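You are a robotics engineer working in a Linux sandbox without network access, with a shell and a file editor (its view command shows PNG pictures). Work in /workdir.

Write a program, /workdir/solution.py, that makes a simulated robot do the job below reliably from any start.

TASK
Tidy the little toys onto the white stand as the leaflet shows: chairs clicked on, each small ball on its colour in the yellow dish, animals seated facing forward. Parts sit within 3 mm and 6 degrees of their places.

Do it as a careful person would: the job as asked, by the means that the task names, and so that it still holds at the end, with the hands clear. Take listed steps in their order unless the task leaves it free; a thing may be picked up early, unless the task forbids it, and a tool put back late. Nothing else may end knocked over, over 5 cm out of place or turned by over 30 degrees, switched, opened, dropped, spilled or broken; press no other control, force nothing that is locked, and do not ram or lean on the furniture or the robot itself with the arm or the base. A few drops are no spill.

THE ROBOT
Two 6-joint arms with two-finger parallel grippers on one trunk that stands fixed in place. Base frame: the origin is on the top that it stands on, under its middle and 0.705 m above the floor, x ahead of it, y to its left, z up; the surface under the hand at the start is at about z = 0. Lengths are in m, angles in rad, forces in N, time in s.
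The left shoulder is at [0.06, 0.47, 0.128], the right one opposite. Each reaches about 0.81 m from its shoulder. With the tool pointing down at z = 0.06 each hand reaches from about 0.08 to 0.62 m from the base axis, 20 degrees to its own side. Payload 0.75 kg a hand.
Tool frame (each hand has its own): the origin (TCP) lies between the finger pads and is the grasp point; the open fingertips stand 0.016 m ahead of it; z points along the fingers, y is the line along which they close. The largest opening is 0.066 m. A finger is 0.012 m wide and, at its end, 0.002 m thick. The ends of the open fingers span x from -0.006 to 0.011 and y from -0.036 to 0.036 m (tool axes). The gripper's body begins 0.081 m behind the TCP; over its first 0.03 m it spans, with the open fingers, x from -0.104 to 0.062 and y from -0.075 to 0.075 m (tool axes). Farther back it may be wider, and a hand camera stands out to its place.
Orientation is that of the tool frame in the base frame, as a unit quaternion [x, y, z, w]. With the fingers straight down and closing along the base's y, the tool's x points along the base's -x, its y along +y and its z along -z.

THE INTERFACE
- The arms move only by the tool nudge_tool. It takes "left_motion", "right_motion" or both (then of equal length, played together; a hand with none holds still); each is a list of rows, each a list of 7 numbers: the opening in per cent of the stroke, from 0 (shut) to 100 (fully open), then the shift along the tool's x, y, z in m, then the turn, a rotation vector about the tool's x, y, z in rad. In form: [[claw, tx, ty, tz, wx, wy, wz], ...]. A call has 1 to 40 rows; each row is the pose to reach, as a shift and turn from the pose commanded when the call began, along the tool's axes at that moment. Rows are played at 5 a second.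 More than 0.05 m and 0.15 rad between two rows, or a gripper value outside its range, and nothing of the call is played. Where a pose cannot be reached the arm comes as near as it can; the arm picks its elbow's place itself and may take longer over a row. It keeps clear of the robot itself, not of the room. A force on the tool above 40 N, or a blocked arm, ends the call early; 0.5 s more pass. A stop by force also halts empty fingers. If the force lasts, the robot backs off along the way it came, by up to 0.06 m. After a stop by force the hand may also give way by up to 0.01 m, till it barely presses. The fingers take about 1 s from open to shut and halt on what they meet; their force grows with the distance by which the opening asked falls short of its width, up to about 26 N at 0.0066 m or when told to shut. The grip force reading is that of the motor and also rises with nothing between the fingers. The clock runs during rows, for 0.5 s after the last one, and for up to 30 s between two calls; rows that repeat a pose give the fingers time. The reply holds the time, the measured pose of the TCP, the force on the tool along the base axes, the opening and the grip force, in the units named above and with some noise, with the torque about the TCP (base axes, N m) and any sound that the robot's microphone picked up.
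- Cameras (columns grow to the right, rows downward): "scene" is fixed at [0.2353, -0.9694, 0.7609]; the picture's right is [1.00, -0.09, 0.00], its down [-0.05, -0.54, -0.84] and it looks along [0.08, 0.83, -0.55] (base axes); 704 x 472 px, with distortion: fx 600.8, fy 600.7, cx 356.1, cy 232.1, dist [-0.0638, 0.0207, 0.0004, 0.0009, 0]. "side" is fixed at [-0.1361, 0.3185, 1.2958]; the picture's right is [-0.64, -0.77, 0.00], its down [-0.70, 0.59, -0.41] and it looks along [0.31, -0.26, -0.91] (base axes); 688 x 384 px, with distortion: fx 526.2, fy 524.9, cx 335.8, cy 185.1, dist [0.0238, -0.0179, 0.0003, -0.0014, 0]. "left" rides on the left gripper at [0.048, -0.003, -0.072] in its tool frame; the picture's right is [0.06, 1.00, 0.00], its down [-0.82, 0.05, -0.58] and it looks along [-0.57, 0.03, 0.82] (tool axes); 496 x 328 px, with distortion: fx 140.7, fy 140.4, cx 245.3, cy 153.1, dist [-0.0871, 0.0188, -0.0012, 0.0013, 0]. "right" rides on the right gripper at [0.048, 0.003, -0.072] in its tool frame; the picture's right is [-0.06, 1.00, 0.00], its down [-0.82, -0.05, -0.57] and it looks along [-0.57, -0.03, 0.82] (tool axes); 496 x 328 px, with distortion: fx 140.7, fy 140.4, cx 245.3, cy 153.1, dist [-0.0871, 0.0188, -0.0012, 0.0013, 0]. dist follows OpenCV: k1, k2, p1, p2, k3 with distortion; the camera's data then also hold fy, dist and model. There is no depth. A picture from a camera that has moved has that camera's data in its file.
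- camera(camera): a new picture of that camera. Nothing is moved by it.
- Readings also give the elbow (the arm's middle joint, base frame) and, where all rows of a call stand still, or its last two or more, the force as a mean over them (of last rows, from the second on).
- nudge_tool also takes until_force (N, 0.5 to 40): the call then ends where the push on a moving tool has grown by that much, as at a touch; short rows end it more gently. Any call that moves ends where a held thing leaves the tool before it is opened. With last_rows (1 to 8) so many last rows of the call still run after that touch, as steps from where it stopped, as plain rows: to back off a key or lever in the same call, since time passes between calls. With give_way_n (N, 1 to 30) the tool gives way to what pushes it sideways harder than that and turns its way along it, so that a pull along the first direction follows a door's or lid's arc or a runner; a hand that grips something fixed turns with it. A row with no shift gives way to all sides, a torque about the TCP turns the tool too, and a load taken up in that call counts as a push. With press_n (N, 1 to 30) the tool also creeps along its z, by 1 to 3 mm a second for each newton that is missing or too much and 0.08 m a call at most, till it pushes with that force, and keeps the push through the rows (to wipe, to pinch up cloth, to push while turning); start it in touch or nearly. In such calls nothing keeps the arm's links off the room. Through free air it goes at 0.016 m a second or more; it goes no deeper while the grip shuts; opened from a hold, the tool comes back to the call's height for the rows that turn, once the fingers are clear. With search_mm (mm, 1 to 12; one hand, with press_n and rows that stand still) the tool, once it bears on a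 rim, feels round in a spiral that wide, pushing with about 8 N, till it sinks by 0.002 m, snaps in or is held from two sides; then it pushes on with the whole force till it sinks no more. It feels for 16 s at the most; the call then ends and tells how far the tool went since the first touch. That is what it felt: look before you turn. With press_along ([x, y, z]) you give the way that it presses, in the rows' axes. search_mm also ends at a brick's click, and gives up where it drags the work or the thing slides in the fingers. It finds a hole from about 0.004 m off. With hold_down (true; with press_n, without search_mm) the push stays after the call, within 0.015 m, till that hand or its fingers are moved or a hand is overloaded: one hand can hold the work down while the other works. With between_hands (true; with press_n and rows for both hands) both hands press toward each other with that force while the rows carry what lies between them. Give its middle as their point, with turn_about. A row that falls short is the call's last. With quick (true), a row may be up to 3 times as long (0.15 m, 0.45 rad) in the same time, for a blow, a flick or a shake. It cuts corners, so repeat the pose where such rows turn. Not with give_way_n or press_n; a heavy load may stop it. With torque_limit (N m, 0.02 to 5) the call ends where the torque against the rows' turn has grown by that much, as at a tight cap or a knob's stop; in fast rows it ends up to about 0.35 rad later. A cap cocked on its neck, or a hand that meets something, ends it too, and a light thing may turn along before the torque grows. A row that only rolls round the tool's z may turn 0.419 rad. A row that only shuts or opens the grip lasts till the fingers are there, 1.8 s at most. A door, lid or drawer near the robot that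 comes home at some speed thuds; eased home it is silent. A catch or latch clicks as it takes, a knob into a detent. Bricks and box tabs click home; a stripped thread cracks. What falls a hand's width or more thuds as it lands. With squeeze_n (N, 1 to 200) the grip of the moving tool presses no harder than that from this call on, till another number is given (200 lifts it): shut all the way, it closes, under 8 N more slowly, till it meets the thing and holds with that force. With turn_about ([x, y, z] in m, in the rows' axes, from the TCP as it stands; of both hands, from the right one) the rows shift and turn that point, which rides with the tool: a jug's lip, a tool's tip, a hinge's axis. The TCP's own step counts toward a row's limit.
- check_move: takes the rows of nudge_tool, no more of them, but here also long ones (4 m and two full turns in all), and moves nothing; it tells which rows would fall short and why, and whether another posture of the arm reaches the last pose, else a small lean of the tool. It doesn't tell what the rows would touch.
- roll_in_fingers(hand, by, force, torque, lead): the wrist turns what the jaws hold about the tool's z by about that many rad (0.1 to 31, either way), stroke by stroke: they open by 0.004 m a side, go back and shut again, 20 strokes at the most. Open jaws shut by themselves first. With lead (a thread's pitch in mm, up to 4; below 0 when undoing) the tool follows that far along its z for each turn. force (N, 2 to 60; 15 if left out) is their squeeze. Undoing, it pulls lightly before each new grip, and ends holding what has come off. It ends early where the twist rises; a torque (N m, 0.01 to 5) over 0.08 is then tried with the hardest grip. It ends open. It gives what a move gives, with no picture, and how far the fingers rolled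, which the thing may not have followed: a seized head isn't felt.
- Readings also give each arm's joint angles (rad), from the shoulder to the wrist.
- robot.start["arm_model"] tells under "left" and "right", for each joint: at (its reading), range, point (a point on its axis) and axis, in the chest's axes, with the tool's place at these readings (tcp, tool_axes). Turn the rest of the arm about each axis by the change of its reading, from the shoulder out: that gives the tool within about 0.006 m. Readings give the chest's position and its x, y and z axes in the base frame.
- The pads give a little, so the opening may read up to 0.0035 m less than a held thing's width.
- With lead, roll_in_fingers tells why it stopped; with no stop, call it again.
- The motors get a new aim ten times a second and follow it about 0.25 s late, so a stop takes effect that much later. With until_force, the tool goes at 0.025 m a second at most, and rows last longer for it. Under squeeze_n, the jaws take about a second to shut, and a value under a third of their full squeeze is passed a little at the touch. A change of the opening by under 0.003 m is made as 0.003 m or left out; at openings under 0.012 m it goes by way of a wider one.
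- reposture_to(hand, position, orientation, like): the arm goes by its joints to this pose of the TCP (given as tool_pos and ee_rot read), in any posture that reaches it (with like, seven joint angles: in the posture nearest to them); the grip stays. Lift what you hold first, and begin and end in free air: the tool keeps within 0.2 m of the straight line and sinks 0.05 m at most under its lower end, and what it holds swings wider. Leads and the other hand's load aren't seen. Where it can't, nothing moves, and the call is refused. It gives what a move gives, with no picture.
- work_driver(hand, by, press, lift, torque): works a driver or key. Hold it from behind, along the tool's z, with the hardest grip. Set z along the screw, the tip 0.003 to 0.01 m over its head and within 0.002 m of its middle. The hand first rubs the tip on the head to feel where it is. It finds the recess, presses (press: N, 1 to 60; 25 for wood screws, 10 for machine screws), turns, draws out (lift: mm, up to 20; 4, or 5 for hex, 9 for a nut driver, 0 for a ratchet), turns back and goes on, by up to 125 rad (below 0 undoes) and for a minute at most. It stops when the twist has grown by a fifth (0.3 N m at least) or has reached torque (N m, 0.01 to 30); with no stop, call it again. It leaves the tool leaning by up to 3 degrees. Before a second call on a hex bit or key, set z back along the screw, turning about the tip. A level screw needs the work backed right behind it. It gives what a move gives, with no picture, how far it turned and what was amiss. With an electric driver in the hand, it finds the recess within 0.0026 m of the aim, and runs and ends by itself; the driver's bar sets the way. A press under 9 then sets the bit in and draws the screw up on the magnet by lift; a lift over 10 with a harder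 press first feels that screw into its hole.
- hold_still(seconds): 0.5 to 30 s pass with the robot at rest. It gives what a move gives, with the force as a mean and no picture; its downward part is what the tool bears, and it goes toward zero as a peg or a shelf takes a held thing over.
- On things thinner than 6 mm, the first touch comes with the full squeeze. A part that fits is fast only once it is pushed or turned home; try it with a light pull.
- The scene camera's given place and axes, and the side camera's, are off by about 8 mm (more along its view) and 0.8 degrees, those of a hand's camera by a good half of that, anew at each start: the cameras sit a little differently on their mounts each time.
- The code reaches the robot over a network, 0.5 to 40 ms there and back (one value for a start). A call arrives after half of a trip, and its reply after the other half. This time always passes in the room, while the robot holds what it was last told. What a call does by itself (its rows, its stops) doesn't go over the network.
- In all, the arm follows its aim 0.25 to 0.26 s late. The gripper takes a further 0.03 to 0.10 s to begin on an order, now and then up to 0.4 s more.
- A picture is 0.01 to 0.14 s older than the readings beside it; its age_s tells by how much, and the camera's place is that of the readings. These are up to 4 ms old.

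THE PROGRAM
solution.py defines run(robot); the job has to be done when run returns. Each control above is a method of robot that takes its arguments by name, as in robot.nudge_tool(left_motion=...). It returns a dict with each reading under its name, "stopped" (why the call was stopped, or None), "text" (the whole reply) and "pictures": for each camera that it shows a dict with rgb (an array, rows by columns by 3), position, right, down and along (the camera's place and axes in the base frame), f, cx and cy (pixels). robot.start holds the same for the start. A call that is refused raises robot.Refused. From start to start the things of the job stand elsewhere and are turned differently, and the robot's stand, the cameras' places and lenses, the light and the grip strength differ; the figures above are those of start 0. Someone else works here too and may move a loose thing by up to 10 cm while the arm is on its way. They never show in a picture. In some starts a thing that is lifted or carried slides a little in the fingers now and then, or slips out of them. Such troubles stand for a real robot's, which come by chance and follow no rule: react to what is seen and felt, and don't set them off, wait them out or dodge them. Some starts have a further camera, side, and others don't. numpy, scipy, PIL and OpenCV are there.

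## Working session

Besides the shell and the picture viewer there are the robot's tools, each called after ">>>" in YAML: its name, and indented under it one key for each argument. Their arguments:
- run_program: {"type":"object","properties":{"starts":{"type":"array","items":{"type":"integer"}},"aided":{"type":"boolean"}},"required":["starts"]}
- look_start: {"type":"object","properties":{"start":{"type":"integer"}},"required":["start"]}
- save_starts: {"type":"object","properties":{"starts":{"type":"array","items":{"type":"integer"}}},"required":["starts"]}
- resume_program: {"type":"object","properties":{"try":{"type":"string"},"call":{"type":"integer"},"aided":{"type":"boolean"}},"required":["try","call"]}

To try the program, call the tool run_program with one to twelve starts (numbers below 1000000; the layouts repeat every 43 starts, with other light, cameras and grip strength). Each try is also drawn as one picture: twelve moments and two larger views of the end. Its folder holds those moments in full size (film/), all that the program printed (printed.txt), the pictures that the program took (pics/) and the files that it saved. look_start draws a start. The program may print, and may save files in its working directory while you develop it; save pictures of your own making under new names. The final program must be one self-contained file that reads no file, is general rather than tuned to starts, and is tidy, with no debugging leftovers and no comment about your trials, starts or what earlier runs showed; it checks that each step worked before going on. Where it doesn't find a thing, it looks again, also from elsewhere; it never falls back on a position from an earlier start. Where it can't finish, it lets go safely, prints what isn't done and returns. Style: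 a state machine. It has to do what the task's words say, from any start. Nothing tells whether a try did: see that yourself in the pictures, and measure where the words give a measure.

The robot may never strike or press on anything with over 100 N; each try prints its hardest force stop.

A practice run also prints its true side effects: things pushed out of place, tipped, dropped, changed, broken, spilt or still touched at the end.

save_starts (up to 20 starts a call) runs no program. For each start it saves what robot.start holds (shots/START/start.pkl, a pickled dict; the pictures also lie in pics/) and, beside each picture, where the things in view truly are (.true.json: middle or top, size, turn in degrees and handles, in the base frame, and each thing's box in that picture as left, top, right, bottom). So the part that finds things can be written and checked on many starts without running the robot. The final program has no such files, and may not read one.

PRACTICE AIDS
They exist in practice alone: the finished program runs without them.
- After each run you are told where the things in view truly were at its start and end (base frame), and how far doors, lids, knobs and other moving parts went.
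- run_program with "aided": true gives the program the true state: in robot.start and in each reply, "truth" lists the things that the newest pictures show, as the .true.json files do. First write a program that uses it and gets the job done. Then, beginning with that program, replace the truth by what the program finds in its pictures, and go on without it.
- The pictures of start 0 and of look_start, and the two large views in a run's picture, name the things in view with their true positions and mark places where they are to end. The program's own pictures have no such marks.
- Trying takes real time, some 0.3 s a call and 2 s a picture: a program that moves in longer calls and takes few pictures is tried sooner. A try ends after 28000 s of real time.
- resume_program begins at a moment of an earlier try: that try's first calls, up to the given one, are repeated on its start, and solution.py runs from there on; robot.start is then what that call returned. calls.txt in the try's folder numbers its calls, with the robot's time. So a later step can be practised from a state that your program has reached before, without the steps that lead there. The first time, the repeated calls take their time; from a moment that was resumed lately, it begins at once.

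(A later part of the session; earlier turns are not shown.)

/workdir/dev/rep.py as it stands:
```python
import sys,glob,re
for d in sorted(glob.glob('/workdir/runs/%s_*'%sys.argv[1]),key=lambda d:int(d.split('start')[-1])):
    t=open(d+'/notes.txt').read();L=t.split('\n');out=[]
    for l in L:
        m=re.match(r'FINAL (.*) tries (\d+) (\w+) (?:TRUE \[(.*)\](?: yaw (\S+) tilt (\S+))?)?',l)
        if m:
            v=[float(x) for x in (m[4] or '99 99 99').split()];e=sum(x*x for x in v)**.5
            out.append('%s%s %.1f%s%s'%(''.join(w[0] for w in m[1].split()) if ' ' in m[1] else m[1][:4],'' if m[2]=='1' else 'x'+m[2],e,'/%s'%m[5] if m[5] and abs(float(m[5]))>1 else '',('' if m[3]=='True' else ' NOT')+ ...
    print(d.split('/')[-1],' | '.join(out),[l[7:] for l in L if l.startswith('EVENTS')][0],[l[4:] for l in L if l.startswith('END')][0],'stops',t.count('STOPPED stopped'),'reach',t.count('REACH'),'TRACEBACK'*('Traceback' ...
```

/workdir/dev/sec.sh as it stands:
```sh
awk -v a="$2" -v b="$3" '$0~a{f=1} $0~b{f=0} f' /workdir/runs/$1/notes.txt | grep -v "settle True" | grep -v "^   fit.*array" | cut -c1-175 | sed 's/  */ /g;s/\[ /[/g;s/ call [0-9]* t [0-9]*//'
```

>>> run_program:
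  starts: [5,6,8,9,10,12,13,14,16,17,25,37]
  aided: true

```text
start 5: the program ran to its end; ended at 788 s after 325 calls; force stops 0; side effects: none; picture: runs/020_start5/film.png
truly, at the start (base frame, m): white toy stand middle [0.325, 0.075, 0.022], turned 87.0 degrees; little yellow dish middle [0.293, 0.369, 0.017], turned -68.0 degrees; small pink spiky ball middle [0.288, -0.07, 0.024], turned 137.0 degrees; small blue spiky ball middle [0.488, 0.062, 0.024], turned 173.0 degrees; small green spiky ball middle [0.343, -0.21, 0.029], turned -29.0 degrees; little brown bear middle [0.462, -0.059, 0.037], turned -42.0 degrees; little white rabbit middle [0.449, -0.187, 0.052], turned -168.0 degrees; little red chair middle [0.33, 0.236, 0.028], turned -81.0 degrees; little blue chair middle [0.242, 0.241, 0.028], turned -113.0 degrees; tray of little toys middle [0.35, -0.172, 0.007], turned -90.0 degrees; green stacking ring middle [0.365, -0.315, 0.009], turned -90.0 degrees; yellow stacking ring middle [0.5, -0.325, 0.061], turned -90.0 degrees; blue stacking ring middle [0.285, -0.37, 0.009], turned -90.0 degrees; orange stacking ring middle [0.5, -0.325, 0.043], turned -90.0 degrees; red stacking ring middle [0.5, -0.325, 0.025], turned -90.0 degrees; tray of little chairs middle [0.291, 0.319, 0.007], turned -93.0 degrees
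truly, at the end (base frame, m): white toy stand middle [0.325, 0.075, 0.022], turned 87.0 degrees; little yellow dish middle [0.364, 0.074, 0.039], turned 88.0 degrees; small pink spiky ball middle [0.381, 0.041, 0.056], turned -5.0 degrees; small blue spiky ball middle [0.384, 0.105, 0.056], turned 68.0 degrees; small green spiky ball middle [0.327, 0.075, 0.056], turned 62.0 degrees; little brown bear middle [0.262, 0.037, 0.086], turned 88.0 degrees; little white rabbit middle [0.265, 0.121, 0.097], turned 87.0 degrees; little red chair middle [0.258, 0.036, 0.05], turned 87.0 degrees; little blue chair middle [0.261, 0.12, 0.05], turned 88.0 degrees; blue stacking ring middle [0.285, -0.37, 0.009], turned -90.0 degrees; blue cylinder block middle [0.308, -0.493, 0.019], turned -73.0 degrees; red cube block middle [0.33, -0.44, 0.016], turned -90.0 degrees; tray of little chairs middle [0.291, 0.319, 0.007], turned -93.0 degrees; yellow triangle block middle [0.335, -0.543, 0.019], turned -56.0 degrees; green stacking ring middle [0.365, -0.315, 0.009], turned -90.0 degrees; shape sorter lid middle [0.463, -0.515, 0.089], turned to -0.0 degrees (shut 0.0, open 115.0)
truly, parts that move: shape sorter lid turns from 0 (shut) to 115 (open) degrees: -0 at the start, -0 to -0 on the way, -0 at the end; top grey drawer slides from 0 (shut) to 296 (open) mm: 0 at the start, 0 to 0 on the way, 0 at the end
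All toys are in place.

start 6: the program ran to its end; ended at 2101 s after 833 calls; force stops 0; side effects: none; picture: runs/020_start6/film.png
truly, at the start (base frame, m): white toy stand middle [0.343, 0.033, 0.022], turned -172.0 degrees; little yellow dish middle [0.28, 0.375, 0.017], turned -65.0 degrees; small pink spiky ball middle [0.434, -0.135, 0.029], turned -92.0 degrees; small blue spiky ball middle [0.29, -0.202, 0.03], turned -90.0 degrees; small green spiky ball middle [0.35, -0.142, 0.03], turned -90.0 degrees; little brown bear middle [0.405, -0.203, 0.042], turned -75.0 degrees; little white rabbit middle [0.483, 0.074, 0.047], turned -89.0 degrees; little red chair middle [0.19, 0.138, 0.023], turned 90.0 degrees; little blue chair middle [0.236, 0.245, 0.028], turned -110.0 degrees; tray of little toys middle [0.35, -0.172, 0.007], turned -90.0 degrees; green stacking ring middle [0.365, -0.315, 0.009], turned -90.0 degrees; yellow stacking ring middle [0.5, -0.325, 0.061], turned -90.0 degrees; orange stacking ring middle [0.5, -0.325, 0.043], turned -90.0 degrees; tray of little chairs middle [0.28, 0.325, 0.007], turned -90.0 degrees; blue stacking ring middle [0.285, -0.37, 0.009], turned -90.0 degrees; red stacking ring middle [0.5, -0.325, 0.025], turned -90.0 degrees
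truly, at the end (base frame, m): white toy stand middle [0.343, 0.033, 0.022], turned -172.0 degrees; little yellow dish middle [0.338, 0.071, 0.039], turned -172.0 degrees; small pink spiky ball middle [0.367, 0.093, 0.056], turned 24.0 degrees; small blue spiky ball middle [0.303, 0.084, 0.056], turned 125.0 degrees; small green spiky ball middle [0.343, 0.034, 0.056], turned -168.0 degrees; little brown bear middle [0.393, -0.024, 0.086], turned -172.0 degrees; little white rabbit middle [0.309, -0.035, 0.097], turned -172.0 degrees; little red chair middle [0.394, -0.026, 0.05], turned -172.0 degrees; little blue chair middle [0.31, -0.038, 0.05], turned -173.0 degrees; blue stacking ring middle [0.285, -0.37, 0.009], turned -90.0 degrees; blue cylinder block middle [0.308, -0.493, 0.019], turned -73.0 degrees; red cube block middle [0.33, -0.44, 0.016], turned -90.0 degrees; tray of little chairs middle [0.28, 0.325, 0.007], turned -90.0 degrees; yellow triangle block middle [0.335, -0.543, 0.019], turned -56.0 degrees; green stacking ring middle [0.365, -0.315, 0.009], turned -90.0 degrees; shape sorter lid middle [0.463, -0.515, 0.089], turned to -0.0 degrees (shut 0.0, open 115.0)
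truly, parts that move: shape sorter lid turns from 0 (shut) to 115 (open) degrees: -0 at the start, -0 to -0 on the way, -0 at the end
Not in place: rabbit

start 8: the program ran to its end; ended at 630 s after 287 calls; force stops 0; side effects: none; picture: runs/020_start8/film.png
truly, at the start (base frame, m): white toy stand middle [0.378, 0.067, 0.022], turned 87.0 degrees; little yellow dish middle [0.28, 0.375, 0.017], turned -65.0 degrees; small pink spiky ball middle [0.269, -0.163, 0.029], turned -48.0 degrees; small blue spiky ball middle [0.472, -0.21, 0.029], turned 87.0 degrees; small green spiky ball middle [0.398, -0.123, 0.029], turned 132.0 degrees; little brown bear middle [0.405, -0.203, 0.042], turned -75.0 degrees; little white rabbit middle [0.21, -0.001, 0.047], turned 88.0 degrees; little red chair middle [0.193, 0.139, 0.023], turned -8.0 degrees; little blue chair middle [0.236, 0.245, 0.028], turned -110.0 degrees; tray of little toys middle [0.35, -0.172, 0.007], turned -90.0 degrees; green stacking ring middle [0.365, -0.315, 0.009], turned -90.0 degrees; yellow stacking ring middle [0.5, -0.325, 0.061], turned -90.0 degrees; blue stacking ring middle [0.285, -0.37, 0.009], turned -90.0 degrees; orange stacking ring middle [0.5, -0.325, 0.043], turned -90.0 degrees; tray of little chairs middle [0.28, 0.325, 0.007], turned -90.0 degrees; red stacking ring middle [0.5, -0.325, 0.025], turned -90.0 degrees
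truly, at the end (base frame, m): white toy stand middle [0.378, 0.067, 0.022], turned 86.0 degrees; little yellow dish middle [0.416, 0.064, 0.039], turned 86.0 degrees; small pink spiky ball middle [0.432, 0.031, 0.056], turned 56.0 degrees; small blue spiky ball middle [0.436, 0.095, 0.056], turned 180.0 degrees; small green spiky ball middle [0.379, 0.066, 0.056], turned 8.0 degrees; little brown bear middle [0.313, 0.03, 0.086], turned 86.0 degrees; little white rabbit middle [0.318, 0.113, 0.097], turned 87.0 degrees; little red chair middle [0.309, 0.029, 0.05], turned 86.0 degrees; little blue chair middle [0.314, 0.113, 0.05], turned 86.0 degrees; blue stacking ring middle [0.285, -0.37, 0.009], turned -90.0 degrees; blue cylinder block middle [0.308, -0.493, 0.019], turned -73.0 degrees; red cube block middle [0.33, -0.44, 0.016], turned -90.0 degrees; tray of little chairs middle [0.28, 0.325, 0.007], turned -90.0 degrees; yellow triangle block middle [0.335, -0.543, 0.019], turned -56.0 degrees; green stacking ring middle [0.365, -0.315, 0.009], turned -90.0 degrees; shape sorter lid middle [0.463, -0.515, 0.089], turned to -0.0 degrees (shut 0.0, open 115.0)
truly, parts that move: shape sorter lid turns from 0 (shut) to 115 (open) degrees: -0 at the start, -0 to -0 on the way, -0 at the end; left birch drawer slides from 0 (shut) to 304 (open) mm: 0 at the start, 0 to 0 on the way, 0 at the end; top grey drawer slides from 0 (shut) to 296 (open) mm: 0 at the start, 0 to 0 on the way, 0 at the end
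All toys are in place.

start 9: the program ran to its end; ended at 727 s after 339 calls; force stops 0; side effects: none; picture: runs/020_start9/film.png
truly, at the start (base frame, m): white toy stand middle [0.281, 0.036, 0.022], turned -82.0 degrees; little yellow dish middle [0.271, 0.336, 0.017], turned -62.0 degrees; small pink spiky ball middle [0.439, -0.165, 0.029], turned -117.0 degrees; small blue spiky ball middle [0.273, -0.141, 0.029], turned 103.0 degrees; small green spiky ball middle [0.36, -0.195, 0.029], turned 177.0 degrees; little brown bear middle [0.41, -0.13, 0.042], turned -87.0 degrees; little white rabbit middle [0.471, 0.088, 0.047], turned 145.0 degrees; little red chair middle [0.322, 0.202, 0.028], turned 172.0 degrees; little blue chair middle [0.227, 0.185, 0.028], turned 37.0 degrees; tray of little chairs middle [0.274, 0.285, 0.007], turned -87.0 degrees; tray of little toys middle [0.341, -0.165, 0.007], turned -91.0 degrees; teal fish ball middle [0.478, 0.384, 0.052], turned -90.0 degrees; green stacking ring middle [0.365, -0.315, 0.009], turned -90.0 degrees; toy corner leaflet middle [0.653, -0.035, 0.133], turned -91.0 degrees; green and orange spiky ball middle [0.579, 0.369, 0.059], turned 11.0 degrees; blue stacking ring middle [0.285, -0.37, 0.009], turned -90.0 degrees
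truly, at the end (base frame, m): white toy stand middle [0.281, 0.035, 0.022], turned -82.0 degrees; little yellow dish middle [0.244, 0.03, 0.039], turned -82.0 degrees; small pink spiky ball middle [0.221, 0.059, 0.056], turned 37.0 degrees; small blue spiky ball middle [0.23, -0.005, 0.056], turned 162.0 degrees; small green spiky ball middle [0.281, 0.035, 0.056], turned 145.0 degrees; little brown bear middle [0.338, 0.085, 0.086], turned -82.0 degrees; little white rabbit middle [0.348, 0.003, 0.097], turned -81.0 degrees; little red chair middle [0.34, 0.086, 0.05], turned -82.0 degrees; little blue chair middle [0.352, 0.003, 0.05], turned -82.0 degrees; blue stacking ring middle [0.285, -0.37, 0.009], turned -90.0 degrees; blue cylinder block middle [0.308, -0.493, 0.019], turned -73.0 degrees; red cube block middle [0.33, -0.44, 0.016], turned -90.0 degrees; yellow triangle block middle [0.335, -0.543, 0.019], turned -56.0 degrees; tray of little chairs middle [0.274, 0.285, 0.007], turned -87.0 degrees; green stacking ring middle [0.365, -0.315, 0.009], turned -90.0 degrees; shape sorter lid middle [0.463, -0.515, 0.089], turned to -0.0 degrees (shut 0.0, open 115.0)
truly, parts that move: shape sorter lid turns from 0 (shut) to 115 (open) degrees: -0 at the start, -0 to -0 on the way, -0 at the end
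All toys are in place.

start 10: the program ran to its end; ended at 628 s after 285 calls; force stops 0; side effects: none; picture: runs/020_start10/film.png
truly, at the start (base frame, m): white toy stand middle [0.312, 0.057, 0.022], turned -90.0 degrees; little yellow dish middle [0.246, 0.347, 0.017], turned -96.0 degrees; small pink spiky ball middle [0.246, -0.186, 0.029], turned 73.0 degrees; small blue spiky ball middle [0.29, -0.202, 0.03], turned -90.0 degrees; small green spiky ball middle [0.372, -0.175, 0.029], turned -6.0 degrees; little brown bear middle [0.289, -0.137, 0.042], turned 179.0 degrees; little white rabbit middle [0.479, 0.008, 0.047], turned -74.0 degrees; little red chair middle [0.329, 0.227, 0.028], turned -72.0 degrees; little blue chair middle [0.249, 0.2, 0.028], turned -2.0 degrees; tray of little toys middle [0.35, -0.172, 0.007], turned -90.0 degrees; green stacking ring middle [0.365, -0.315, 0.009], turned -90.0 degrees; tray of little chairs middle [0.277, 0.302, 0.007], turned -84.0 degrees; yellow stacking ring middle [0.5, -0.325, 0.061], turned -90.0 degrees; orange stacking ring middle [0.5, -0.325, 0.043], turned -90.0 degrees; blue stacking ring middle [0.285, -0.37, 0.009], turned -90.0 degrees; red stacking ring middle [0.5, -0.325, 0.025], turned -90.0 degrees
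truly, at the end (base frame, m): white toy stand middle [0.312, 0.058, 0.022], turned -90.0 degrees; little yellow dish middle [0.274, 0.058, 0.039], turned -90.0 degrees; small pink spiky ball middle [0.256, 0.09, 0.056], turned -20.0 degrees; small blue spiky ball middle [0.255, 0.026, 0.056], turned 6.0 degrees; small green spiky ball middle [0.311, 0.058, 0.056], turned 23.0 degrees; little brown bear middle [0.375, 0.097, 0.086], turned -91.0 degrees; little white rabbit middle [0.374, 0.014, 0.097], turned -90.0 degrees; little red chair middle [0.378, 0.099, 0.05], turned -91.0 degrees; little blue chair middle [0.377, 0.015, 0.05], turned -90.0 degrees; blue stacking ring middle [0.285, -0.37, 0.009], turned -90.0 degrees; blue cylinder block middle [0.308, -0.493, 0.019], turned -73.0 degrees; red cube block middle [0.33, -0.44, 0.016], turned -90.0 degrees; yellow triangle block middle [0.335, -0.543, 0.019], turned -56.0 degrees; tray of little chairs middle [0.277, 0.302, 0.007], turned -84.0 degrees; green stacking ring middle [0.365, -0.315, 0.009], turned -90.0 degrees; shape sorter lid middle [0.463, -0.515, 0.089], turned to -0.0 degrees (shut 0.0, open 115.0)
truly, parts that move: shape sorter lid turns from 0 (shut) to 115 (open) degrees: -0 at the start, -0 to -0 on the way, -0 at the end
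All toys are in place.

start 12: the program ran to its end; ended at 656 s after 303 calls; force stops 0; side effects: none; picture: runs/020_start12/film.png
truly, at the start (base frame, m): white toy stand middle [0.366, 0.074, 0.022], turned -97.0 degrees; little yellow dish middle [0.272, 0.374, 0.017], turned -69.0 degrees; small pink spiky ball middle [0.19, 0.033, 0.024], turned 157.0 degrees; small blue spiky ball middle [0.212, -0.12, 0.029], turned -89.0 degrees; small green spiky ball middle [0.264, -0.138, 0.029], turned -140.0 degrees; little brown bear middle [0.405, -0.203, 0.042], turned -75.0 degrees; little white rabbit middle [0.477, -0.163, 0.052], turned 171.0 degrees; little red chair middle [0.306, 0.241, 0.028], turned -82.0 degrees; little blue chair middle [0.218, 0.248, 0.028], turned -114.0 degrees; tray of little toys middle [0.35, -0.172, 0.007], turned -90.0 degrees; green stacking ring middle [0.365, -0.315, 0.009], turned -90.0 degrees; tray of little chairs middle [0.268, 0.324, 0.007], turned -94.0 degrees; yellow stacking ring middle [0.5, -0.325, 0.061], turned -90.0 degrees; orange stacking ring middle [0.5, -0.325, 0.043], turned -90.0 degrees; red stacking ring middle [0.5, -0.325, 0.025], turned -90.0 degrees; blue stacking ring middle [0.285, -0.37, 0.009], turned -90.0 degrees
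truly, at the end (base frame, m): white toy stand middle [0.366, 0.074, 0.022], turned -97.0 degrees; little yellow dish middle [0.329, 0.079, 0.039], turned -97.0 degrees; small pink spiky ball middle [0.314, 0.113, 0.056], turned 118.0 degrees; small blue spiky ball middle [0.306, 0.049, 0.056], turned 12.0 degrees; small green spiky ball middle [0.365, 0.074, 0.056], turned 129.0 degrees; little brown bear middle [0.432, 0.107, 0.086], turned -96.0 degrees; little white rabbit middle [0.422, 0.027, 0.097], turned -96.0 degrees; little red chair middle [0.437, 0.108, 0.05], turned -97.0 degrees; little blue chair middle [0.426, 0.025, 0.05], turned -97.0 degrees; blue stacking ring middle [0.285, -0.37, 0.009], turned -90.0 degrees; blue cylinder block middle [0.308, -0.493, 0.019], turned -73.0 degrees; red cube block middle [0.33, -0.44, 0.016], turned -90.0 degrees; tray of little chairs middle [0.268, 0.324, 0.007], turned -94.0 degrees; yellow triangle block middle [0.335, -0.543, 0.019], turned -56.0 degrees; shape sorter lid middle [0.463, -0.515, 0.089], turned to -0.0 degrees (shut 0.0, open 115.0); green stacking ring middle [0.365, -0.315, 0.009], turned -90.0 degrees
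truly, parts that move: shape sorter lid turns from 0 (shut) to 115 (open) degrees: -0 at the start, -0 to -0 on the way, -0 at the end
All toys are in place.

start 13: the program ran to its end; ended at 724 s after 301 calls; force stops 0; side effects: none; picture: runs/020_start13/film.png
truly, at the start (base frame, m): white toy stand middle [0.289, 0.051, 0.022], turned -70.0 degrees; little yellow dish middle [0.291, 0.371, 0.017], turned -70.0 degrees; small pink spiky ball middle [0.234, -0.138, 0.03], turned -88.0 degrees; small blue spiky ball middle [0.451, -0.21, 0.029], turned 95.0 degrees; small green spiky ball middle [0.309, -0.124, 0.029], turned 21.0 degrees; little brown bear middle [0.433, -0.145, 0.042], turned -153.0 degrees; little white rabbit middle [0.465, 0.121, 0.047], turned 45.0 degrees; little red chair middle [0.324, 0.238, 0.028], turned -83.0 degrees; little blue chair middle [0.237, 0.245, 0.028], turned -115.0 degrees; tray of little toys middle [0.355, -0.164, 0.007], turned -88.0 degrees; tray of little chairs middle [0.287, 0.321, 0.007], turned -95.0 degrees; green stacking ring middle [0.365, -0.315, 0.009], turned -90.0 degrees; yellow stacking ring middle [0.5, -0.325, 0.061], turned -90.0 degrees; orange stacking ring middle [0.5, -0.325, 0.043], turned -90.0 degrees; toy corner leaflet middle [0.635, -0.045, 0.133], turned -90.0 degrees; teal fish ball middle [0.478, 0.384, 0.052], turned -90.0 degrees
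truly, at the end (base frame, m): white toy stand middle [0.289, 0.051, 0.022], turned -70.0 degrees; little yellow dish middle [0.254, 0.038, 0.039], turned -69.0 degrees; small pink spiky ball middle [0.225, 0.062, 0.056], turned 112.0 degrees; small blue spiky ball middle [0.248, 0.002, 0.056], turned 33.0 degrees; small green spiky ball middle [0.288, 0.051, 0.056], turned 112.0 degrees; little brown bear middle [0.333, 0.114, 0.086], turned -70.0 degrees; little white rabbit middle [0.363, 0.033, 0.097], turned -70.0 degrees; little red chair middle [0.337, 0.114, 0.05], turned -69.0 degrees; little blue chair middle [0.366, 0.035, 0.05], turned -70.0 degrees; blue stacking ring middle [0.285, -0.37, 0.009], turned -90.0 degrees; blue cylinder block middle [0.308, -0.493, 0.019], turned -73.0 degrees; red cube block middle [0.33, -0.44, 0.016], turned -90.0 degrees; tray of little chairs middle [0.287, 0.321, 0.007], turned -95.0 degrees; yellow triangle block middle [0.335, -0.543, 0.019], turned -56.0 degrees; green stacking ring middle [0.365, -0.315, 0.009], turned -90.0 degrees; shape sorter lid middle [0.463, -0.515, 0.089], turned to -0.0 degrees (shut 0.0, open 115.0)
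truly, parts that move: shape sorter lid turns from 0 (shut) to 115 (open) degrees: -0 at the start, -0 to -0 on the way, -0 at the end; left birch drawer slides from 0 (shut) to 304 (open) mm: 0 at the start, 0 to 0 on the way, 0 at the end; top grey drawer slides from 0 (shut) to 296 (open) mm: 0 at the start, 0 to 0 on the way, 0 at the end
All toys are in place.

start 14: the program ran to its end; ended at 774 s after 351 calls; force stops 0; side effects: none; picture: runs/020_start14/film.png
truly, at the start (base frame, m): white toy stand middle [0.284, 0.062, 0.022], turned -77.0 degrees; little yellow dish middle [0.28, 0.375, 0.017], turned -65.0 degrees; small pink spiky ball middle [0.259, -0.124, 0.029], turned 28.0 degrees; small blue spiky ball middle [0.444, -0.202, 0.029], turned 138.0 degrees; small green spiky ball middle [0.396, -0.126, 0.029], turned 77.0 degrees; little brown bear middle [0.361, -0.222, 0.042], turned 113.0 degrees; little white rabbit middle [0.454, -0.033, 0.047], turned -174.0 degrees; little red chair middle [0.324, 0.245, 0.028], turned -78.0 degrees; little blue chair middle [0.236, 0.245, 0.028], turned -110.0 degrees; tray of little toys middle [0.35, -0.172, 0.007], turned -90.0 degrees; green stacking ring middle [0.365, -0.315, 0.009], turned -90.0 degrees; yellow stacking ring middle [0.5, -0.325, 0.061], turned -90.0 degrees; tray of little chairs middle [0.28, 0.325, 0.007], turned -90.0 degrees; orange stacking ring middle [0.5, -0.325, 0.043], turned -90.0 degrees; red stacking ring middle [0.5, -0.325, 0.025], turned -90.0 degrees; blue stacking ring middle [0.285, -0.37, 0.009], turned -90.0 degrees
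truly, at the end (base frame, m): white toy stand middle [0.284, 0.062, 0.022], turned -77.0 degrees; little yellow dish middle [0.247, 0.053, 0.039], turned -77.0 degrees; small pink spiky ball middle [0.221, 0.08, 0.056], turned 59.0 degrees; small blue spiky ball middle [0.236, 0.018, 0.056], turned 159.0 degrees; small green spiky ball middle [0.283, 0.062, 0.056], turned -31.0 degrees; little brown bear middle [0.335, 0.118, 0.086], turned -77.0 degrees; little white rabbit middle [0.353, 0.034, 0.097], turned -77.0 degrees; little red chair middle [0.338, 0.118, 0.05], turned -78.0 degrees; little blue chair middle [0.358, 0.036, 0.05], turned -76.0 degrees; blue stacking ring middle [0.285, -0.37, 0.009], turned -90.0 degrees; red cube block middle [0.33, -0.44, 0.016], turned -90.0 degrees; blue cylinder block middle [0.308, -0.493, 0.019], turned -73.0 degrees; tray of little chairs middle [0.28, 0.325, 0.007], turned -90.0 degrees; yellow triangle block middle [0.335, -0.543, 0.019], turned -56.0 degrees; green stacking ring middle [0.365, -0.315, 0.009], turned -90.0 degrees; shape sorter lid middle [0.463, -0.515, 0.089], turned to -0.0 degrees (shut 0.0, open 115.0)
truly, parts that move: shape sorter lid turns from 0 (shut) to 115 (open) degrees: -0 at the start, -0 to -0 on the way, -0 at the end; left birch drawer slides from 0 (shut) to 304 (open) mm: 0 at the start, 0 to 0 on the way, 0 at the end; top grey drawer slides from 0 (shut) to 296 (open) mm: 0 at the start, 0 to 0 on the way, 0 at the end
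All toys are in place.

start 16: the program ran to its end; ended at 655 s after 299 calls; force stops 0; side effects: none; picture: runs/020_start16/film.png
truly, at the start (base frame, m): white toy stand middle [0.335, 0.073, 0.022], turned 85.0 degrees; little yellow dish middle [0.28, 0.375, 0.017], turned -65.0 degrees; small pink spiky ball middle [0.308, -0.12, 0.029], turned 34.0 degrees; small blue spiky ball middle [0.246, -0.203, 0.029], turned 80.0 degrees; small green spiky ball middle [0.35, -0.142, 0.03], turned -90.0 degrees; little brown bear middle [0.405, -0.203, 0.042], turned -75.0 degrees; little white rabbit middle [0.442, -0.071, 0.047], turned -87.0 degrees; little red chair middle [0.324, 0.245, 0.028], turned -78.0 degrees; little blue chair middle [0.236, 0.245, 0.028], turned -110.0 degrees; tray of little toys middle [0.35, -0.172, 0.007], turned -90.0 degrees; green stacking ring middle [0.365, -0.315, 0.009], turned -90.0 degrees; yellow stacking ring middle [0.5, -0.325, 0.061], turned -90.0 degrees; orange stacking ring middle [0.5, -0.325, 0.043], turned -90.0 degrees; blue stacking ring middle [0.285, -0.37, 0.009], turned -90.0 degrees; tray of little chairs middle [0.28, 0.325, 0.007], turned -90.0 degrees; red stacking ring middle [0.5, -0.325, 0.025], turned -90.0 degrees
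truly, at the end (base frame, m): white toy stand middle [0.335, 0.073, 0.022], turned 85.0 degrees; little yellow dish middle [0.372, 0.07, 0.039], turned 85.0 degrees; small pink spiky ball middle [0.388, 0.036, 0.056], turned -41.0 degrees; small blue spiky ball middle [0.393, 0.1, 0.056], turned -36.0 degrees; small green spiky ball middle [0.335, 0.073, 0.056], turned -40.0 degrees; little brown bear middle [0.269, 0.036, 0.086], turned 85.0 degrees; little white rabbit middle [0.277, 0.119, 0.097], turned 85.0 degrees; little red chair middle [0.265, 0.037, 0.05], turned 85.0 degrees; little blue chair middle [0.272, 0.121, 0.05], turned 85.0 degrees; blue stacking ring middle [0.285, -0.37, 0.009], turned -90.0 degrees; blue cylinder block middle [0.308, -0.493, 0.019], turned -73.0 degrees; red cube block middle [0.33, -0.44, 0.016], turned -90.0 degrees; tray of little chairs middle [0.28, 0.325, 0.007], turned -90.0 degrees; green stacking ring middle [0.365, -0.315, 0.009], turned -90.0 degrees; green hexagon block middle [0.308, -0.599, 0.019], turned -39.0 degrees; shape sorter lid middle [0.463, -0.515, 0.089], turned to -0.0 degrees (shut 0.0, open 115.0)
truly, parts that move: shape sorter lid turns from 0 (shut) to 115 (open) degrees: -0 at the start, -0 to -0 on the way, -0 at the end
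All toys are in place.

start 17: the program ran to its end; ended at 635 s after 284 calls; force stops 0; side effects: none; picture: runs/020_start17/film.png
truly, at the start (base frame, m): white toy stand middle [0.297, 0.076, 0.022], turned -85.0 degrees; little yellow dish middle [0.28, 0.375, 0.017], turned -65.0 degrees; small pink spiky ball middle [0.27, -0.125, 0.029], turned 57.0 degrees; small blue spiky ball middle [0.454, -0.167, 0.029], turned 88.0 degrees; small green spiky ball middle [0.385, -0.222, 0.029], turned -66.0 degrees; little brown bear middle [0.495, -0.061, 0.037], turned -83.0 degrees; little white rabbit middle [0.497, 0.065, 0.047], turned -172.0 degrees; little red chair middle [0.324, 0.245, 0.028], turned -78.0 degrees; little blue chair middle [0.236, 0.245, 0.028], turned -110.0 degrees; tray of little toys middle [0.35, -0.172, 0.007], turned -90.0 degrees; tray of little chairs middle [0.28, 0.325, 0.007], turned -90.0 degrees; teal fish ball middle [0.478, 0.384, 0.052], turned -90.0 degrees; green stacking ring middle [0.365, -0.315, 0.009], turned -90.0 degrees; blue stacking ring middle [0.285, -0.37, 0.009], turned -90.0 degrees; yellow stacking ring middle [0.5, -0.325, 0.061], turned -90.0 degrees; toy corner leaflet middle [0.653, -0.029, 0.133], turned -88.0 degrees
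truly, at the end (base frame, m): white toy stand middle [0.298, 0.076, 0.022], turned -85.0 degrees; little yellow dish middle [0.261, 0.073, 0.039], turned -85.0 degrees; small pink spiky ball middle [0.239, 0.103, 0.056], turned -16.0 degrees; small blue spiky ball middle [0.245, 0.039, 0.056], turned 42.0 degrees; small green spiky ball middle [0.297, 0.076, 0.056], turned -3.0 degrees; little brown bear middle [0.357, 0.125, 0.086], turned -84.0 degrees; little white rabbit middle [0.363, 0.04, 0.097], turned -85.0 degrees; little red chair middle [0.36, 0.124, 0.05], turned -85.0 degrees; little blue chair middle [0.368, 0.041, 0.05], turned -84.0 degrees; blue stacking ring middle [0.285, -0.37, 0.009], turned -90.0 degrees; blue cylinder block middle [0.308, -0.493, 0.019], turned -73.0 degrees; red cube block middle [0.33, -0.44, 0.016], turned -90.0 degrees; tray of little chairs middle [0.28, 0.325, 0.007], turned -90.0 degrees; yellow triangle block middle [0.335, -0.543, 0.019], turned -56.0 degrees; green stacking ring middle [0.365, -0.315, 0.009], turned -90.0 degrees; shape sorter lid middle [0.463, -0.515, 0.089], turned to -0.0 degrees (shut 0.0, open 115.0)
truly, parts that move: shape sorter lid turns from 0 (shut) to 115 (open) degrees: -0 at the start, -0 to -0 on the way, -0 at the end
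All toys are in place.

start 25: the program ran to its end; ended at 701 s after 291 calls; force stops 0; side effects: none; picture: runs/020_start25/film.png
truly, at the start (base frame, m): white toy stand middle [0.343, 0.048, 0.022], turned 5.0 degrees; little yellow dish middle [0.302, 0.371, 0.017], turned -63.0 degrees; small pink spiky ball middle [0.494, 0.13, 0.024], turned -15.0 degrees; small blue spiky ball middle [0.331, -0.2, 0.029], turned 128.0 degrees; small green spiky ball middle [0.35, -0.142, 0.03], turned -90.0 degrees; little brown bear middle [0.479, -0.042, 0.037], turned -61.0 degrees; little white rabbit middle [0.435, -0.148, 0.052], turned 138.0 degrees; little red chair middle [0.351, 0.225, 0.028], turned 61.0 degrees; little blue chair middle [0.168, 0.129, 0.023], turned 27.0 degrees; tray of little toys middle [0.35, -0.172, 0.007], turned -90.0 degrees; green stacking ring middle [0.365, -0.315, 0.009], turned -90.0 degrees; tray of little chairs middle [0.304, 0.321, 0.007], turned -88.0 degrees; yellow stacking ring middle [0.5, -0.325, 0.061], turned -90.0 degrees; orange stacking ring middle [0.5, -0.325, 0.043], turned -90.0 degrees; toy corner leaflet middle [0.651, -0.034, 0.133], turned -89.0 degrees; red stacking ring middle [0.5, -0.325, 0.025], turned -90.0 degrees
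truly, at the end (base frame, m): white toy stand middle [0.343, 0.049, 0.022], turned 5.0 degrees; little yellow dish middle [0.346, 0.01, 0.039], turned 5.0 degrees; small pink spiky ball middle [0.316, -0.011, 0.056], turned -91.0 degrees; small blue spiky ball middle [0.38, -0.005, 0.056], turned -138.0 degrees; small green spiky ball middle [0.343, 0.047, 0.056], turned 64.0 degrees; little brown bear middle [0.296, 0.107, 0.086], turned 6.0 degrees; little white rabbit middle [0.379, 0.114, 0.097], turned 7.0 degrees; little red chair middle [0.295, 0.111, 0.05], turned 6.0 degrees; little blue chair middle [0.379, 0.118, 0.05], turned 5.0 degrees; blue stacking ring middle [0.285, -0.37, 0.009], turned -90.0 degrees; blue cylinder block middle [0.308, -0.493, 0.019], turned -73.0 degrees; red cube block middle [0.33, -0.44, 0.016], turned -90.0 degrees; tray of little chairs middle [0.304, 0.321, 0.007], turned -88.0 degrees; yellow triangle block middle [0.335, -0.543, 0.019], turned -56.0 degrees; green stacking ring middle [0.365, -0.315, 0.009], turned -90.0 degrees; shape sorter lid middle [0.463, -0.515, 0.089], turned to -0.0 degrees (shut 0.0, open 115.0)
truly, parts that move: shape sorter lid turns from 0 (shut) to 115 (open) degrees: -0 at the start, -0 to -0 on the way, -0 at the end
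All toys are in place.

start 37: the program ran to its end; ended at 643 s after 294 calls; force stops 0; side effects: none; picture: runs/020_start37/film.png
truly, at the start (base frame, m): white toy stand middle [0.359, 0.068, 0.022], turned -97.0 degrees; little yellow dish middle [0.287, 0.368, 0.017], turned -61.0 degrees; small pink spiky ball middle [0.261, -0.172, 0.029], turned -85.0 degrees; small blue spiky ball middle [0.269, -0.105, 0.029], turned 78.0 degrees; small green spiky ball middle [0.351, -0.123, 0.03], turned -90.0 degrees; little brown bear middle [0.405, -0.185, 0.042], turned -76.0 degrees; little white rabbit middle [0.47, -0.154, 0.052], turned -89.0 degrees; little red chair middle [0.348, 0.22, 0.028], turned 44.0 degrees; little blue chair middle [0.171, 0.132, 0.023], turned -23.0 degrees; tray of little toys middle [0.35, -0.153, 0.007], turned -91.0 degrees; green stacking ring middle [0.365, -0.315, 0.009], turned -90.0 degrees; tray of little chairs middle [0.291, 0.319, 0.007], turned -86.0 degrees; blue stacking ring middle [0.285, -0.37, 0.009], turned -90.0 degrees; toy corner leaflet middle [0.634, -0.038, 0.133], turned -92.0 degrees; yellow stacking ring middle [0.5, -0.325, 0.061], turned -90.0 degrees; orange stacking ring middle [0.5, -0.325, 0.043], turned -90.0 degrees
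truly, at the end (base frame, m): white toy stand middle [0.359, 0.068, 0.022], turned -97.0 degrees; little yellow dish middle [0.321, 0.072, 0.039], turned -97.0 degrees; small pink spiky ball middle [0.307, 0.106, 0.056], turned 120.0 degrees; small blue spiky ball middle [0.299, 0.043, 0.056], turned 14.0 degrees; small green spiky ball middle [0.358, 0.068, 0.056], turned -44.0 degrees; little brown bear middle [0.425, 0.103, 0.086], turned -97.0 degrees; little white rabbit middle [0.415, 0.021, 0.097], turned -98.0 degrees; little red chair middle [0.429, 0.102, 0.05], turned -96.0 degrees; little blue chair middle [0.419, 0.019, 0.05], turned -97.0 degrees; blue stacking ring middle [0.285, -0.37, 0.009], turned -90.0 degrees; blue cylinder block middle [0.308, -0.493, 0.019], turned -73.0 degrees; red cube block middle [0.33, -0.44, 0.016], turned -90.0 degrees; tray of little chairs middle [0.291, 0.318, 0.007], turned -86.0 degrees; yellow triangle block middle [0.335, -0.543, 0.019], turned -56.0 degrees; green stacking ring middle [0.365, -0.315, 0.009], turned -90.0 degrees; green hexagon block middle [0.308, -0.599, 0.019], turned -39.0 degrees
truly, parts that move: shape sorter lid turns from 0 (shut) to 115 (open) degrees: -0 at the start, -0 to -0 on the way, -0 at the end
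All toys are in place.
```

```bash
cd /workdir && python dev/rep.py 020; bash dev/sec.sh 020_start6 "^PLAN rabbit" "^PLAN bear" | head -130
```

```text
020_start5 bc 0.6 | rc 1.3 | dish 1.5 | bb 1.3 | pb 1.6 | gb 1.0 | rabbx2 0.9 | bear 1.6 ['retry:red chair', 'find:rabbit'] real 1422 s, cpu 116 s, clock 788 stops 0 reach 0 
020_start6 bc 0.8 | rcx2 0.7 | dish 0.6 | bb 0.7 | pb 0.5 | gb 0.2 | rabbx14 1.2 NOT | bear 1.3 ['retry:red chair', 'retry:red chair', 'retry:red chair'] real 2547 s, cpu 204 s, clock 2101 stops 0 reach 0 
020_start8 bc 1.3 | rc 0.8 | dish 0.5 | bb 0.6 | pb 0.2 | gb 0.9 | rabb 0.9 | bear 0.7 [] real 991 s, cpu 81 s, clock 630 stops 0 reach 0 
020_start9 bc 0.6 | rc 0.7 | dish 0.8 | bb 0.7 | pb 0.5 | gb 1.0 | rabb 1.1 | bearx2 1.3 ['retry:red chair', 'retry:red chair'] real 1100 s, cpu 89 s, clock 727 stops 0 reach 0 
020_start10 bc 1.5 | rc 1.1 | dish 0.4 | bb 0.5 | pb 0.5 | gb 0.2 | rabb 2.0 | bear 3.1 ['retry:blue chair'] real 953 s, cpu 76 s, clock 628 stops 0 reach 0 
020_start12 bc 0.9 | rc 0.6 | dish 0.9 | bb 0.2 | pb 0.4 | gb 0.2 | rabb 2.4 | bear 1.5 ['retry:red chair'] real 978 s, cpu 79 s, clock 656 stops 0 reach 0 
020_start13 bcx2 1.2 | rc 1.1 | dishx2 0.8 | bb 1.2 | pb 0.3 | gb 0.4 | rabb 1.2 | bear 2.3 ['find:blue chair', 'recover:dish', 'let_go:dish', 'find:dish'] real 1068 s, cpu 116 s, clock 724 stops 1 reach 0 
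020_start14 bc 0.5 | rc 1.0 | dish 0.6 | bb 0.3 | pb 0.9 | gb 0.3 | rabb 1.6 | bearx2 1.2 ['retry:red chair', 'retry:red chair', 'retry:red chair', 'find_stand:dish'] real 1189 s, cpu 88 s, clock 774 stops 0 reach 0 
020_start16 bc 1.0 | rc 0.7 | dish 1.0 | bb 1.1 | pb 0.6 | gb 1.0 | rabb 1.4 | bear 0.8 ['retry:blue chair'] real 951 s, cpu 75 s, clock 655 stops 0 reach 0 
020_start17 bc 1.3 | rc 0.6 | dish 1.0 | bb 0.6 | pb 0.2 | gb 0.2 | rabb 0.9 | bear 1.9 [] real 947 s, cpu 75 s, clock 636 stops 0 reach 0 
020_start25 bc 0.6 | rc 0.6 | dish 1.2 | bb 0.5 | pb 0.9 | gb 1.0 | rabbx2 0.9/2 | bear 0.6 [] real 1012 s, cpu 77 s, clock 701 stops 0 reach 0 
020_start37 bc 0.9 | rc 0.9 | dish 0.8 | bb 0.2 | pb 0.8 | gb 0.2 | rabb 2.4 | bear 1.3 [] real 987 s, cpu 82 s, clock 643 stops 0 reach 0 
PLAN rabbit right
 grip lean 12 head -100 stopover None
APPROACH rabbit left
 fit rabbit sc 0.66 sup 0.87 n 85 [-0.4 0.2 0.3 0.3 0.2 -0.7] 
 fit rabbit sc 0.68 sup 0.90 n 97 [0.4 0.1 0.7 0. 0. 0.6] 
 fit rabbit sc 0.50 sup 0.85 n 106 [-0.6 -0.3 -1.5 -0.3 -0.1 0.2] 
GRASP rabbit left
 gap 35.1
CARRY rabbit left
 fit rabbit sc 0.50 sup 0.83 n 91 [-0.4 -0.4 -0.1 -0.1 0.4 -0.1] 
LOWER rabbit left
 fit rabbit sc 0.75 sup 0.84 n 106 [0.1 -0.4 0.4 -0.2 -0.1 -0.5] EST [-1.8 0. 62.2 0.2 0.4 -0.3] TRUE [-1. -0.4 60.6] yaw 0 tilt 1
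 fit rabbit sc 0.78 sup 0.86 n 112 [0.1 -0.1 -0. -0.1 -0.1 0.3] EST [0.5 -0.4 7.2 -0.2 -0.1 0.4] TRUE [0. -0.5 6.6] yaw 1 tilt 0
 fit rabbit sc 0.77 sup 0.85 n 110 [0. 0. 0.1 0. -0. 0.2] EST [-0.7 -0.3 4.2 -0.5 0.3 0.1] TRUE [0. -0.5 2.6] yaw 0 tilt 1
PRESS rabbit left
 push from [-0.4 -0.1 2.4 0.8 0.2 0.2] to [0.2 -0.3 2.3 -0.3 -0.4 0.3] f [2.4 -5.4 0.7]
RELEASE rabbit left
 fit rabbit sc 0.74 sup 0.86 n 64 EST [-1.2 1.5 1.7 0.3 0.3 -0.3] TRUE [-0.8 0.6 -0.4] yaw 1 tilt 0
 fit rabbit sc 0.68 sup 0.80 n 61 EST [-0.8 0.8 0.1 0.3 0. -0.6] TRUE [-0.8 0.6 -0.4] yaw 1 tilt 0
PLAN rabbit left
 grip lean 0 head 80 stopover None
APPROACH rabbit right
 fit rabbit sc 0.64 sup 0.84 n 153 [-0.4 1. 1. 0.2 0.3 1. ] 
 fit rabbit sc 0.67 sup 0.84 n 168 [0.4 -0. 0.4 -0. -0.1 -0.1] 
 fit rabbit sc 0.64 sup 0.81 n 216 [0.1 -0.1 -0.1 0.1 -0.1 0.1] 
GRASP rabbit right
 gap 35.1
CARRY rabbit right
 fit rabbit sc 0.64 sup 0.79 n 212 [-0.2 0.1 -0.6 0.3 0.2 -0.1] 
LOWER rabbit right
 fit rabbit sc 0.65 sup 0.82 n 218 [-0. -0. 0.1 -0.1 0.1 -0.2] EST [-1.6 0.1 63.2 0. 0. -0.7] TRUE [-1.8 0.8 61.6] yaw 0 tilt 0
 fit rabbit sc 0.64 sup 0.82 n 215 [0.1 -0. 0.2 -0.1 -0.1 -0. ] EST [0.3 -0.1 8.7 0.1 0. 0. ] TRUE [1.1 0.4 7.6] yaw 1 tilt 0
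 fit rabbit sc 0.61 sup 0.79 n 208 [0. -0. 0. -0. -0. -0.1] EST [-0.1 0.6 4. 0.5 0.1 0.1] TRUE [0. -0.5 2.6] yaw 1 tilt 1
PRESS rabbit right
 push from [-0.1 -0.1 2. -0.7 0. 0.1] to [-0.2 0.3 1.9 0.1 -0.4 0. ] f [3.7 6.3 2.6]
RELEASE rabbit right
 fit rabbit sc 0.68 sup 0.88 n 136 EST [-0.4 -0.5 0.2 -0.1 0.2 0.8] TRUE [0. -0.5 -0.4] yaw 1 tilt 0
 fit rabbit sc 0.69 sup 0.87 n 132 EST [-0.7 -0.4 0.1 -0.1 0.1 0.6] TRUE [0. -0.5 -0.4] yaw 1 tilt 0
REVIEW rabbit right
 fit blue ball sc 0.81 sup 0.89 n 75 EST [-0.7 -0.9 -0.2 0. -0. 0. ] TRUE [0.5 0.4 0.2]
 fit pink ball sc 0.74 sup 0.89 n 84 EST [-0.2 -0.8 0.1 -0. -0. 0. ] TRUE [-0.1 0.4 0.2]
 fit green ball sc 0.70 sup 0.81 n 76 EST [-0.5 -0.7 -0.1 -0. 0. -0. ] TRUE [-0.1 0. 0.2]
 fit rabbit sc 0.31 sup 0.80 n 244 EST [-0.5 -0.8 -0.3 0.2 0.2 -0.3] TRUE [0. -0.5 -0.4] yaw 1 tilt 0
 fit bear sc 0.67 sup 0.82 n 236 EST [0.2 0.7 -0.4 0.1 -0.1 0.5] TRUE [0.4 1.2 -0.4] yaw 0 tilt 0
PLAN rabbit left
 grip lean 0 head 80 stopover None
APPROACH rabbit right
 fit rabbit sc 0.66 sup 0.84 n 148 [-0.7 0.9 1. -0.1 0.2 -0.8] 
 fit rabbit sc 0.69 sup 0.88 n 171 [0.4 -0.1 0.4 -0.2 -0. 0.5] 
 fit rabbit sc 0.65 sup 0.81 n 219 [0.1 -0.1 -0.4 0.2 -0.2 -0.1] 
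GRASP rabbit right
 gap 35.1
CARRY rabbit right
 fit rabbit sc 0.66 sup 0.83 n 224 [-0.4 -0.5 -0.2 -0.1 0.5 -0.2] 
LOWER rabbit right
 fit rabbit sc 0.64 sup 0.81 n 221 [-0. -0. -0.1 0.1 -0. -0. ] EST [-1.2 -0.4 59.2 0.2 0. 0. ] TRUE [-0.8 0.6 57.6] yaw 1 tilt 0
 settle False 4 [-0.5 -0.1 -1.2 -0.2 0.5 0.1]
 fit rabbit sc 0.64 sup 0.82 n 223 [0.2 0. 0.3 -0.1 -0.1 0.1] EST [0.9 0.2 7. 0.2 -0.5 0.1] TRUE [1.1 0.4 5.6] yaw 0 tilt 0
 fit rabbit sc 0.62 sup 0.80 n 215 [-0. -0.1 -0.1 0. 0. 0. ] EST [0.2 -0.3 4.5 0.2 -0.3 0. ] TRUE [0. -0.5 3.6] yaw 0 tilt 0
PRESS rabbit right
 push from [0. -0.1 3.5 -0.5 0.3 0.1] to [-0. -0.4 2.1 0.2 -0.1 -0.1] f [0.9 -0.9 -1.4]
RELEASE rabbit right
 fit rabbit sc 0.70 sup 0.86 n 134 EST [0.1 -0.1 0.8 -0.1 0. 0.2] TRUE [0. -0.5 -0.4] yaw 0 tilt 0
 fit rabbit sc 0.66 sup 0.85 n 132 EST [-0.6 0.2 0.1 -0.1 0.1 0.3] TRUE [0. -0.5 -0.4] yaw 0 tilt 0
REVIEW rabbit right
 fit blue ball sc 0.78 sup 0.86 n 73 EST [-0.8 -1.1 -0.2 0. -0. 0. ] TRUE [0.5 0.4 0.2]
 fit pink ball sc 0.76 sup 0.93 n 92 EST [-0.5 -1. -0.1 0. 0. -0. ] TRUE [-0.1 0.4 0.2]
 fit green ball sc 0.72 sup 0.83 n 80 EST [-0.6 -1.1 -0.2 -0. 0. -0. ] TRUE [-0.1 0. 0.2]
 fit rabbit sc 0.31 sup 0.78 n 245 EST [-0.3 -0.4 -0.5 0.3 0. -0.4] TRUE [0. -0.5 -0.4] yaw 0 tilt 0
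 fit bear sc 0.67 sup 0.82 n 239 EST [0.1 0.5 -0.7 0.1 -0.1 0.5] TRUE [0.4 1.2 -0.4] yaw 0 tilt 0
PLAN rabbit left
 grip lean 0 head -110 stopover None
APPROACH rabbit right
 fit rabbit sc 0.81 sup 0.89 n 88 [-1.1 0.3 2.3 -0.6 0. -0.9] 
 fit rabbit sc 0.80 sup 0.89 n 89 [0.3 0.2 -0.5 0.1 -0.2 1. ] 
 fit rabbit sc 0.80 sup 0.88 n 132 [-0.3 -0. -0.4 -0.1 0.2 -0.5] 
GRASP rabbit right
 gap 34.8
CARRY rabbit right
 fit rabbit sc 0.83 sup 0.94 n 143 [0.2 0.3 -0.2 -0. -0.5 -0.5] 
LOWER rabbit right
 fit rabbit sc 0.83 sup 0.94 n 144 [-0.1 0. -0. 0. 0. -0.1] EST [-0.5 -2.2 60.2 -0.2 -0. -0.3] TRUE [0. -0.5 58.6] yaw 0 tilt 1
 fit rabbit sc 0.83 sup 0.90 n 149 [-0.2 0. -0.2 -0.2 0.2 -0.6] EST [0.1 -0.2 6.9 0.2 -0.5 -0.4] TRUE [0.1 0.5 5.6] yaw 1 tilt 0
 fit rabbit sc 0.82 sup 0.90 n 144 [0.1 0. 0.1 0. -0.1 0.1] EST [0.9 1.1 4.1 0.6 -0.7 -0.2] TRUE [0.3 1.5 2.6] yaw 1 tilt 1
 settle False 4 [0.1 1.2 -0.1 -0.3 0.7 0.2]
 fit rabbit sc 0.84 sup 0.92 n 147 [0. -0. -0. -0. -0. -0.] EST [0.5 -0.9 1.4 0.2 -0.7 0.2] TRUE [0. -0.5 0.6] yaw 1 tilt 1
PRESS rabbit right
 push from [0.3 0.2 2.2 -0.5 0.6 0. ] to [0.4 -0.1 2.4 0.3 -0.4 0.1] f [-3.1 -5.2 -2.4]
RELEASE rabbit right
 fit rabbit sc 0.77 sup 0.87 n 66 EST [-0.1 1. 2.4 0.2 0.2 1. ] TRUE [0.1 0.5 -0.4] yaw 1 tilt 0
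 fit rabbit sc 0.74 sup 0.83 n 69 EST [-0.2 0.2 0.4 0.8 -0.5 0.7] TRUE [0.1 0.5 -0.4] yaw 1 tilt 0
REVIEW rabbit right
 stand True [0.7 1.3 -0.1 0.1 -0.1 0.1]
 fit blue ball sc 0.84 sup 0.92 n 82 EST [-0.6 -0.4 -0.1 -0. 0. -0. ] TRUE [0.5 0.4 0.2]
 fit pink ball sc 0.70 sup 0.89 n 87 EST [-0.7 -0.5 0.1 0. 0. 0. ] TRUE [-0.1 0.4 0.2]
 fit green ball sc 0.64 sup 0.74 n 70 EST [-1. -0.8 -0.1 0. -0. 0. ] TRUE [-0.1 0. 0.2]
 fit rabbit sc 0.32 sup 0.82 n 264 EST [-0.6 0.7 -0.3 0.2 0. 0.9] TRUE [0.1 0.5 -0.4] yaw 1 tilt 0
 fit bear sc 0.68 sup 0.83 n 250 EST [0.1 0.7 -0.3 0.1 -0.4 0.3] TRUE [0.4 1.2 -0.4] yaw 0 tilt 0
PLAN rabbit left
 grip lean 0 head 80 stopover None
APPROACH rabbit right
 fit rabbit sc 0.68 sup 0.87 n 152 [0.2 -0.4 1.4 0.4 -0.1 0.3] 
 fit rabbit sc 0.67 sup 0.85 n 170 [-0.2 -0.2 -0.3 0.2 -0.1 0. ] 
 fit rabbit sc 0.68 sup 0.85 n 237 [0.3 0.5 -0.3 0.3 -0. 0.1] 
GRASP rabbit right
 gap 35.1
CARRY rabbit right
 fit rabbit sc 0.65 sup 0.81 n 214 [-0.2 -1. -0.4 -0.1 0.2 -0.4] 
LOWER rabbit right
 fit rabbit sc 0.65 sup 0.81 n 215 [0.1 0. 0.2 -0.2 -0.1 0.4] EST [-0.6 -0.7 62.1 0.1 0. 0. ] TRUE [0. -0.5 60.6] yaw 0 tilt 0
 fit rabbit sc 0.64 sup 0.82 n 218 [0. -0. 0.1 -0. -0. -0.1] EST [0.1 0.7 7.1 0.2 -0.1 0.1] TRUE [1.1 0.4 5.6] yaw 0 tilt 0
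 fit rabbit sc 0.64 sup 0.81 n 217 [0. -0. -0.1 0. -0. 0. ] EST [0.5 -0. 3.8 0.4 -0.4 0.2] TRUE [1. -0.6 2.6] yaw 0 tilt 0
PRESS rabbit right
 push from [0. -0.2 2.5 -0.8 0.4 0.2] to [0.3 0.1 2.3 0.3 -0.1 -0.2] f [0.9 1.7 1.1]
RELEASE rabbit right
 fit rabbit sc 0.70 sup 0.89 n 138 EST [0.1 -0.5 0.5 -0.1 -0.1 0.5] TRUE [0. -0.5 -0.4] yaw 0 tilt 0
 fit rabbit sc 0.69 sup 0.89 n 134 EST [-0.4 -0.4 0.1 0. -0.1 0.5] TRUE [0. -0.5 -0.4] yaw 0 tilt 0
REVIEW rabbit right
 fit blue ball sc 0.80 sup 0.89 n 76 EST [-0.5 -0.8 -0.1 -0. -0. -0. ] TRUE [0.5 0.4 0.2]
 fit pink ball sc 0.79 sup 0.93 n 89 EST [-0.6 -0.9 0. -0. 0. 0. ] TRUE [-0.1 0.4 0.2]
 fit green ball sc 0.65 sup 0.76 n 72 EST [-1.1 -1.1 -0.1 -0. 0. -0. ] TRUE [-0.1 0. 0.2]
 fit rabbit sc 0.32 sup 0.80 n 258 EST [0.1 -0.7 -0.2 0.4 -0.1 -1. ] TRUE [0. -0.5 -0.4] yaw 0 tilt 0
 fit bear sc 0.67 sup 0.81 n 240 EST [-0. 0.6 -0.6 0.2 -0.2 0.4] TRUE [0.4 1.2 -0.4] yaw 0 tilt 0
PLAN rabbit left
 grip lean 0 head -110 stopover None
APPROACH rabbit right
 fit rabbit sc 0.80 sup 0.89 n 92 [-1.4 0. 2.3 -0.4 -0.1 -1.5] 
 fit rabbit sc 0.77 sup 0.86 n 84 [0.2 0.3 -0.2 0.1 -0.1 1.6] 
 fit rabbit sc 0.82 sup 0.91 n 136 [0.1 0. -0.5 -0.2 0.2 -1.3] 
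GRASP rabbit right
```

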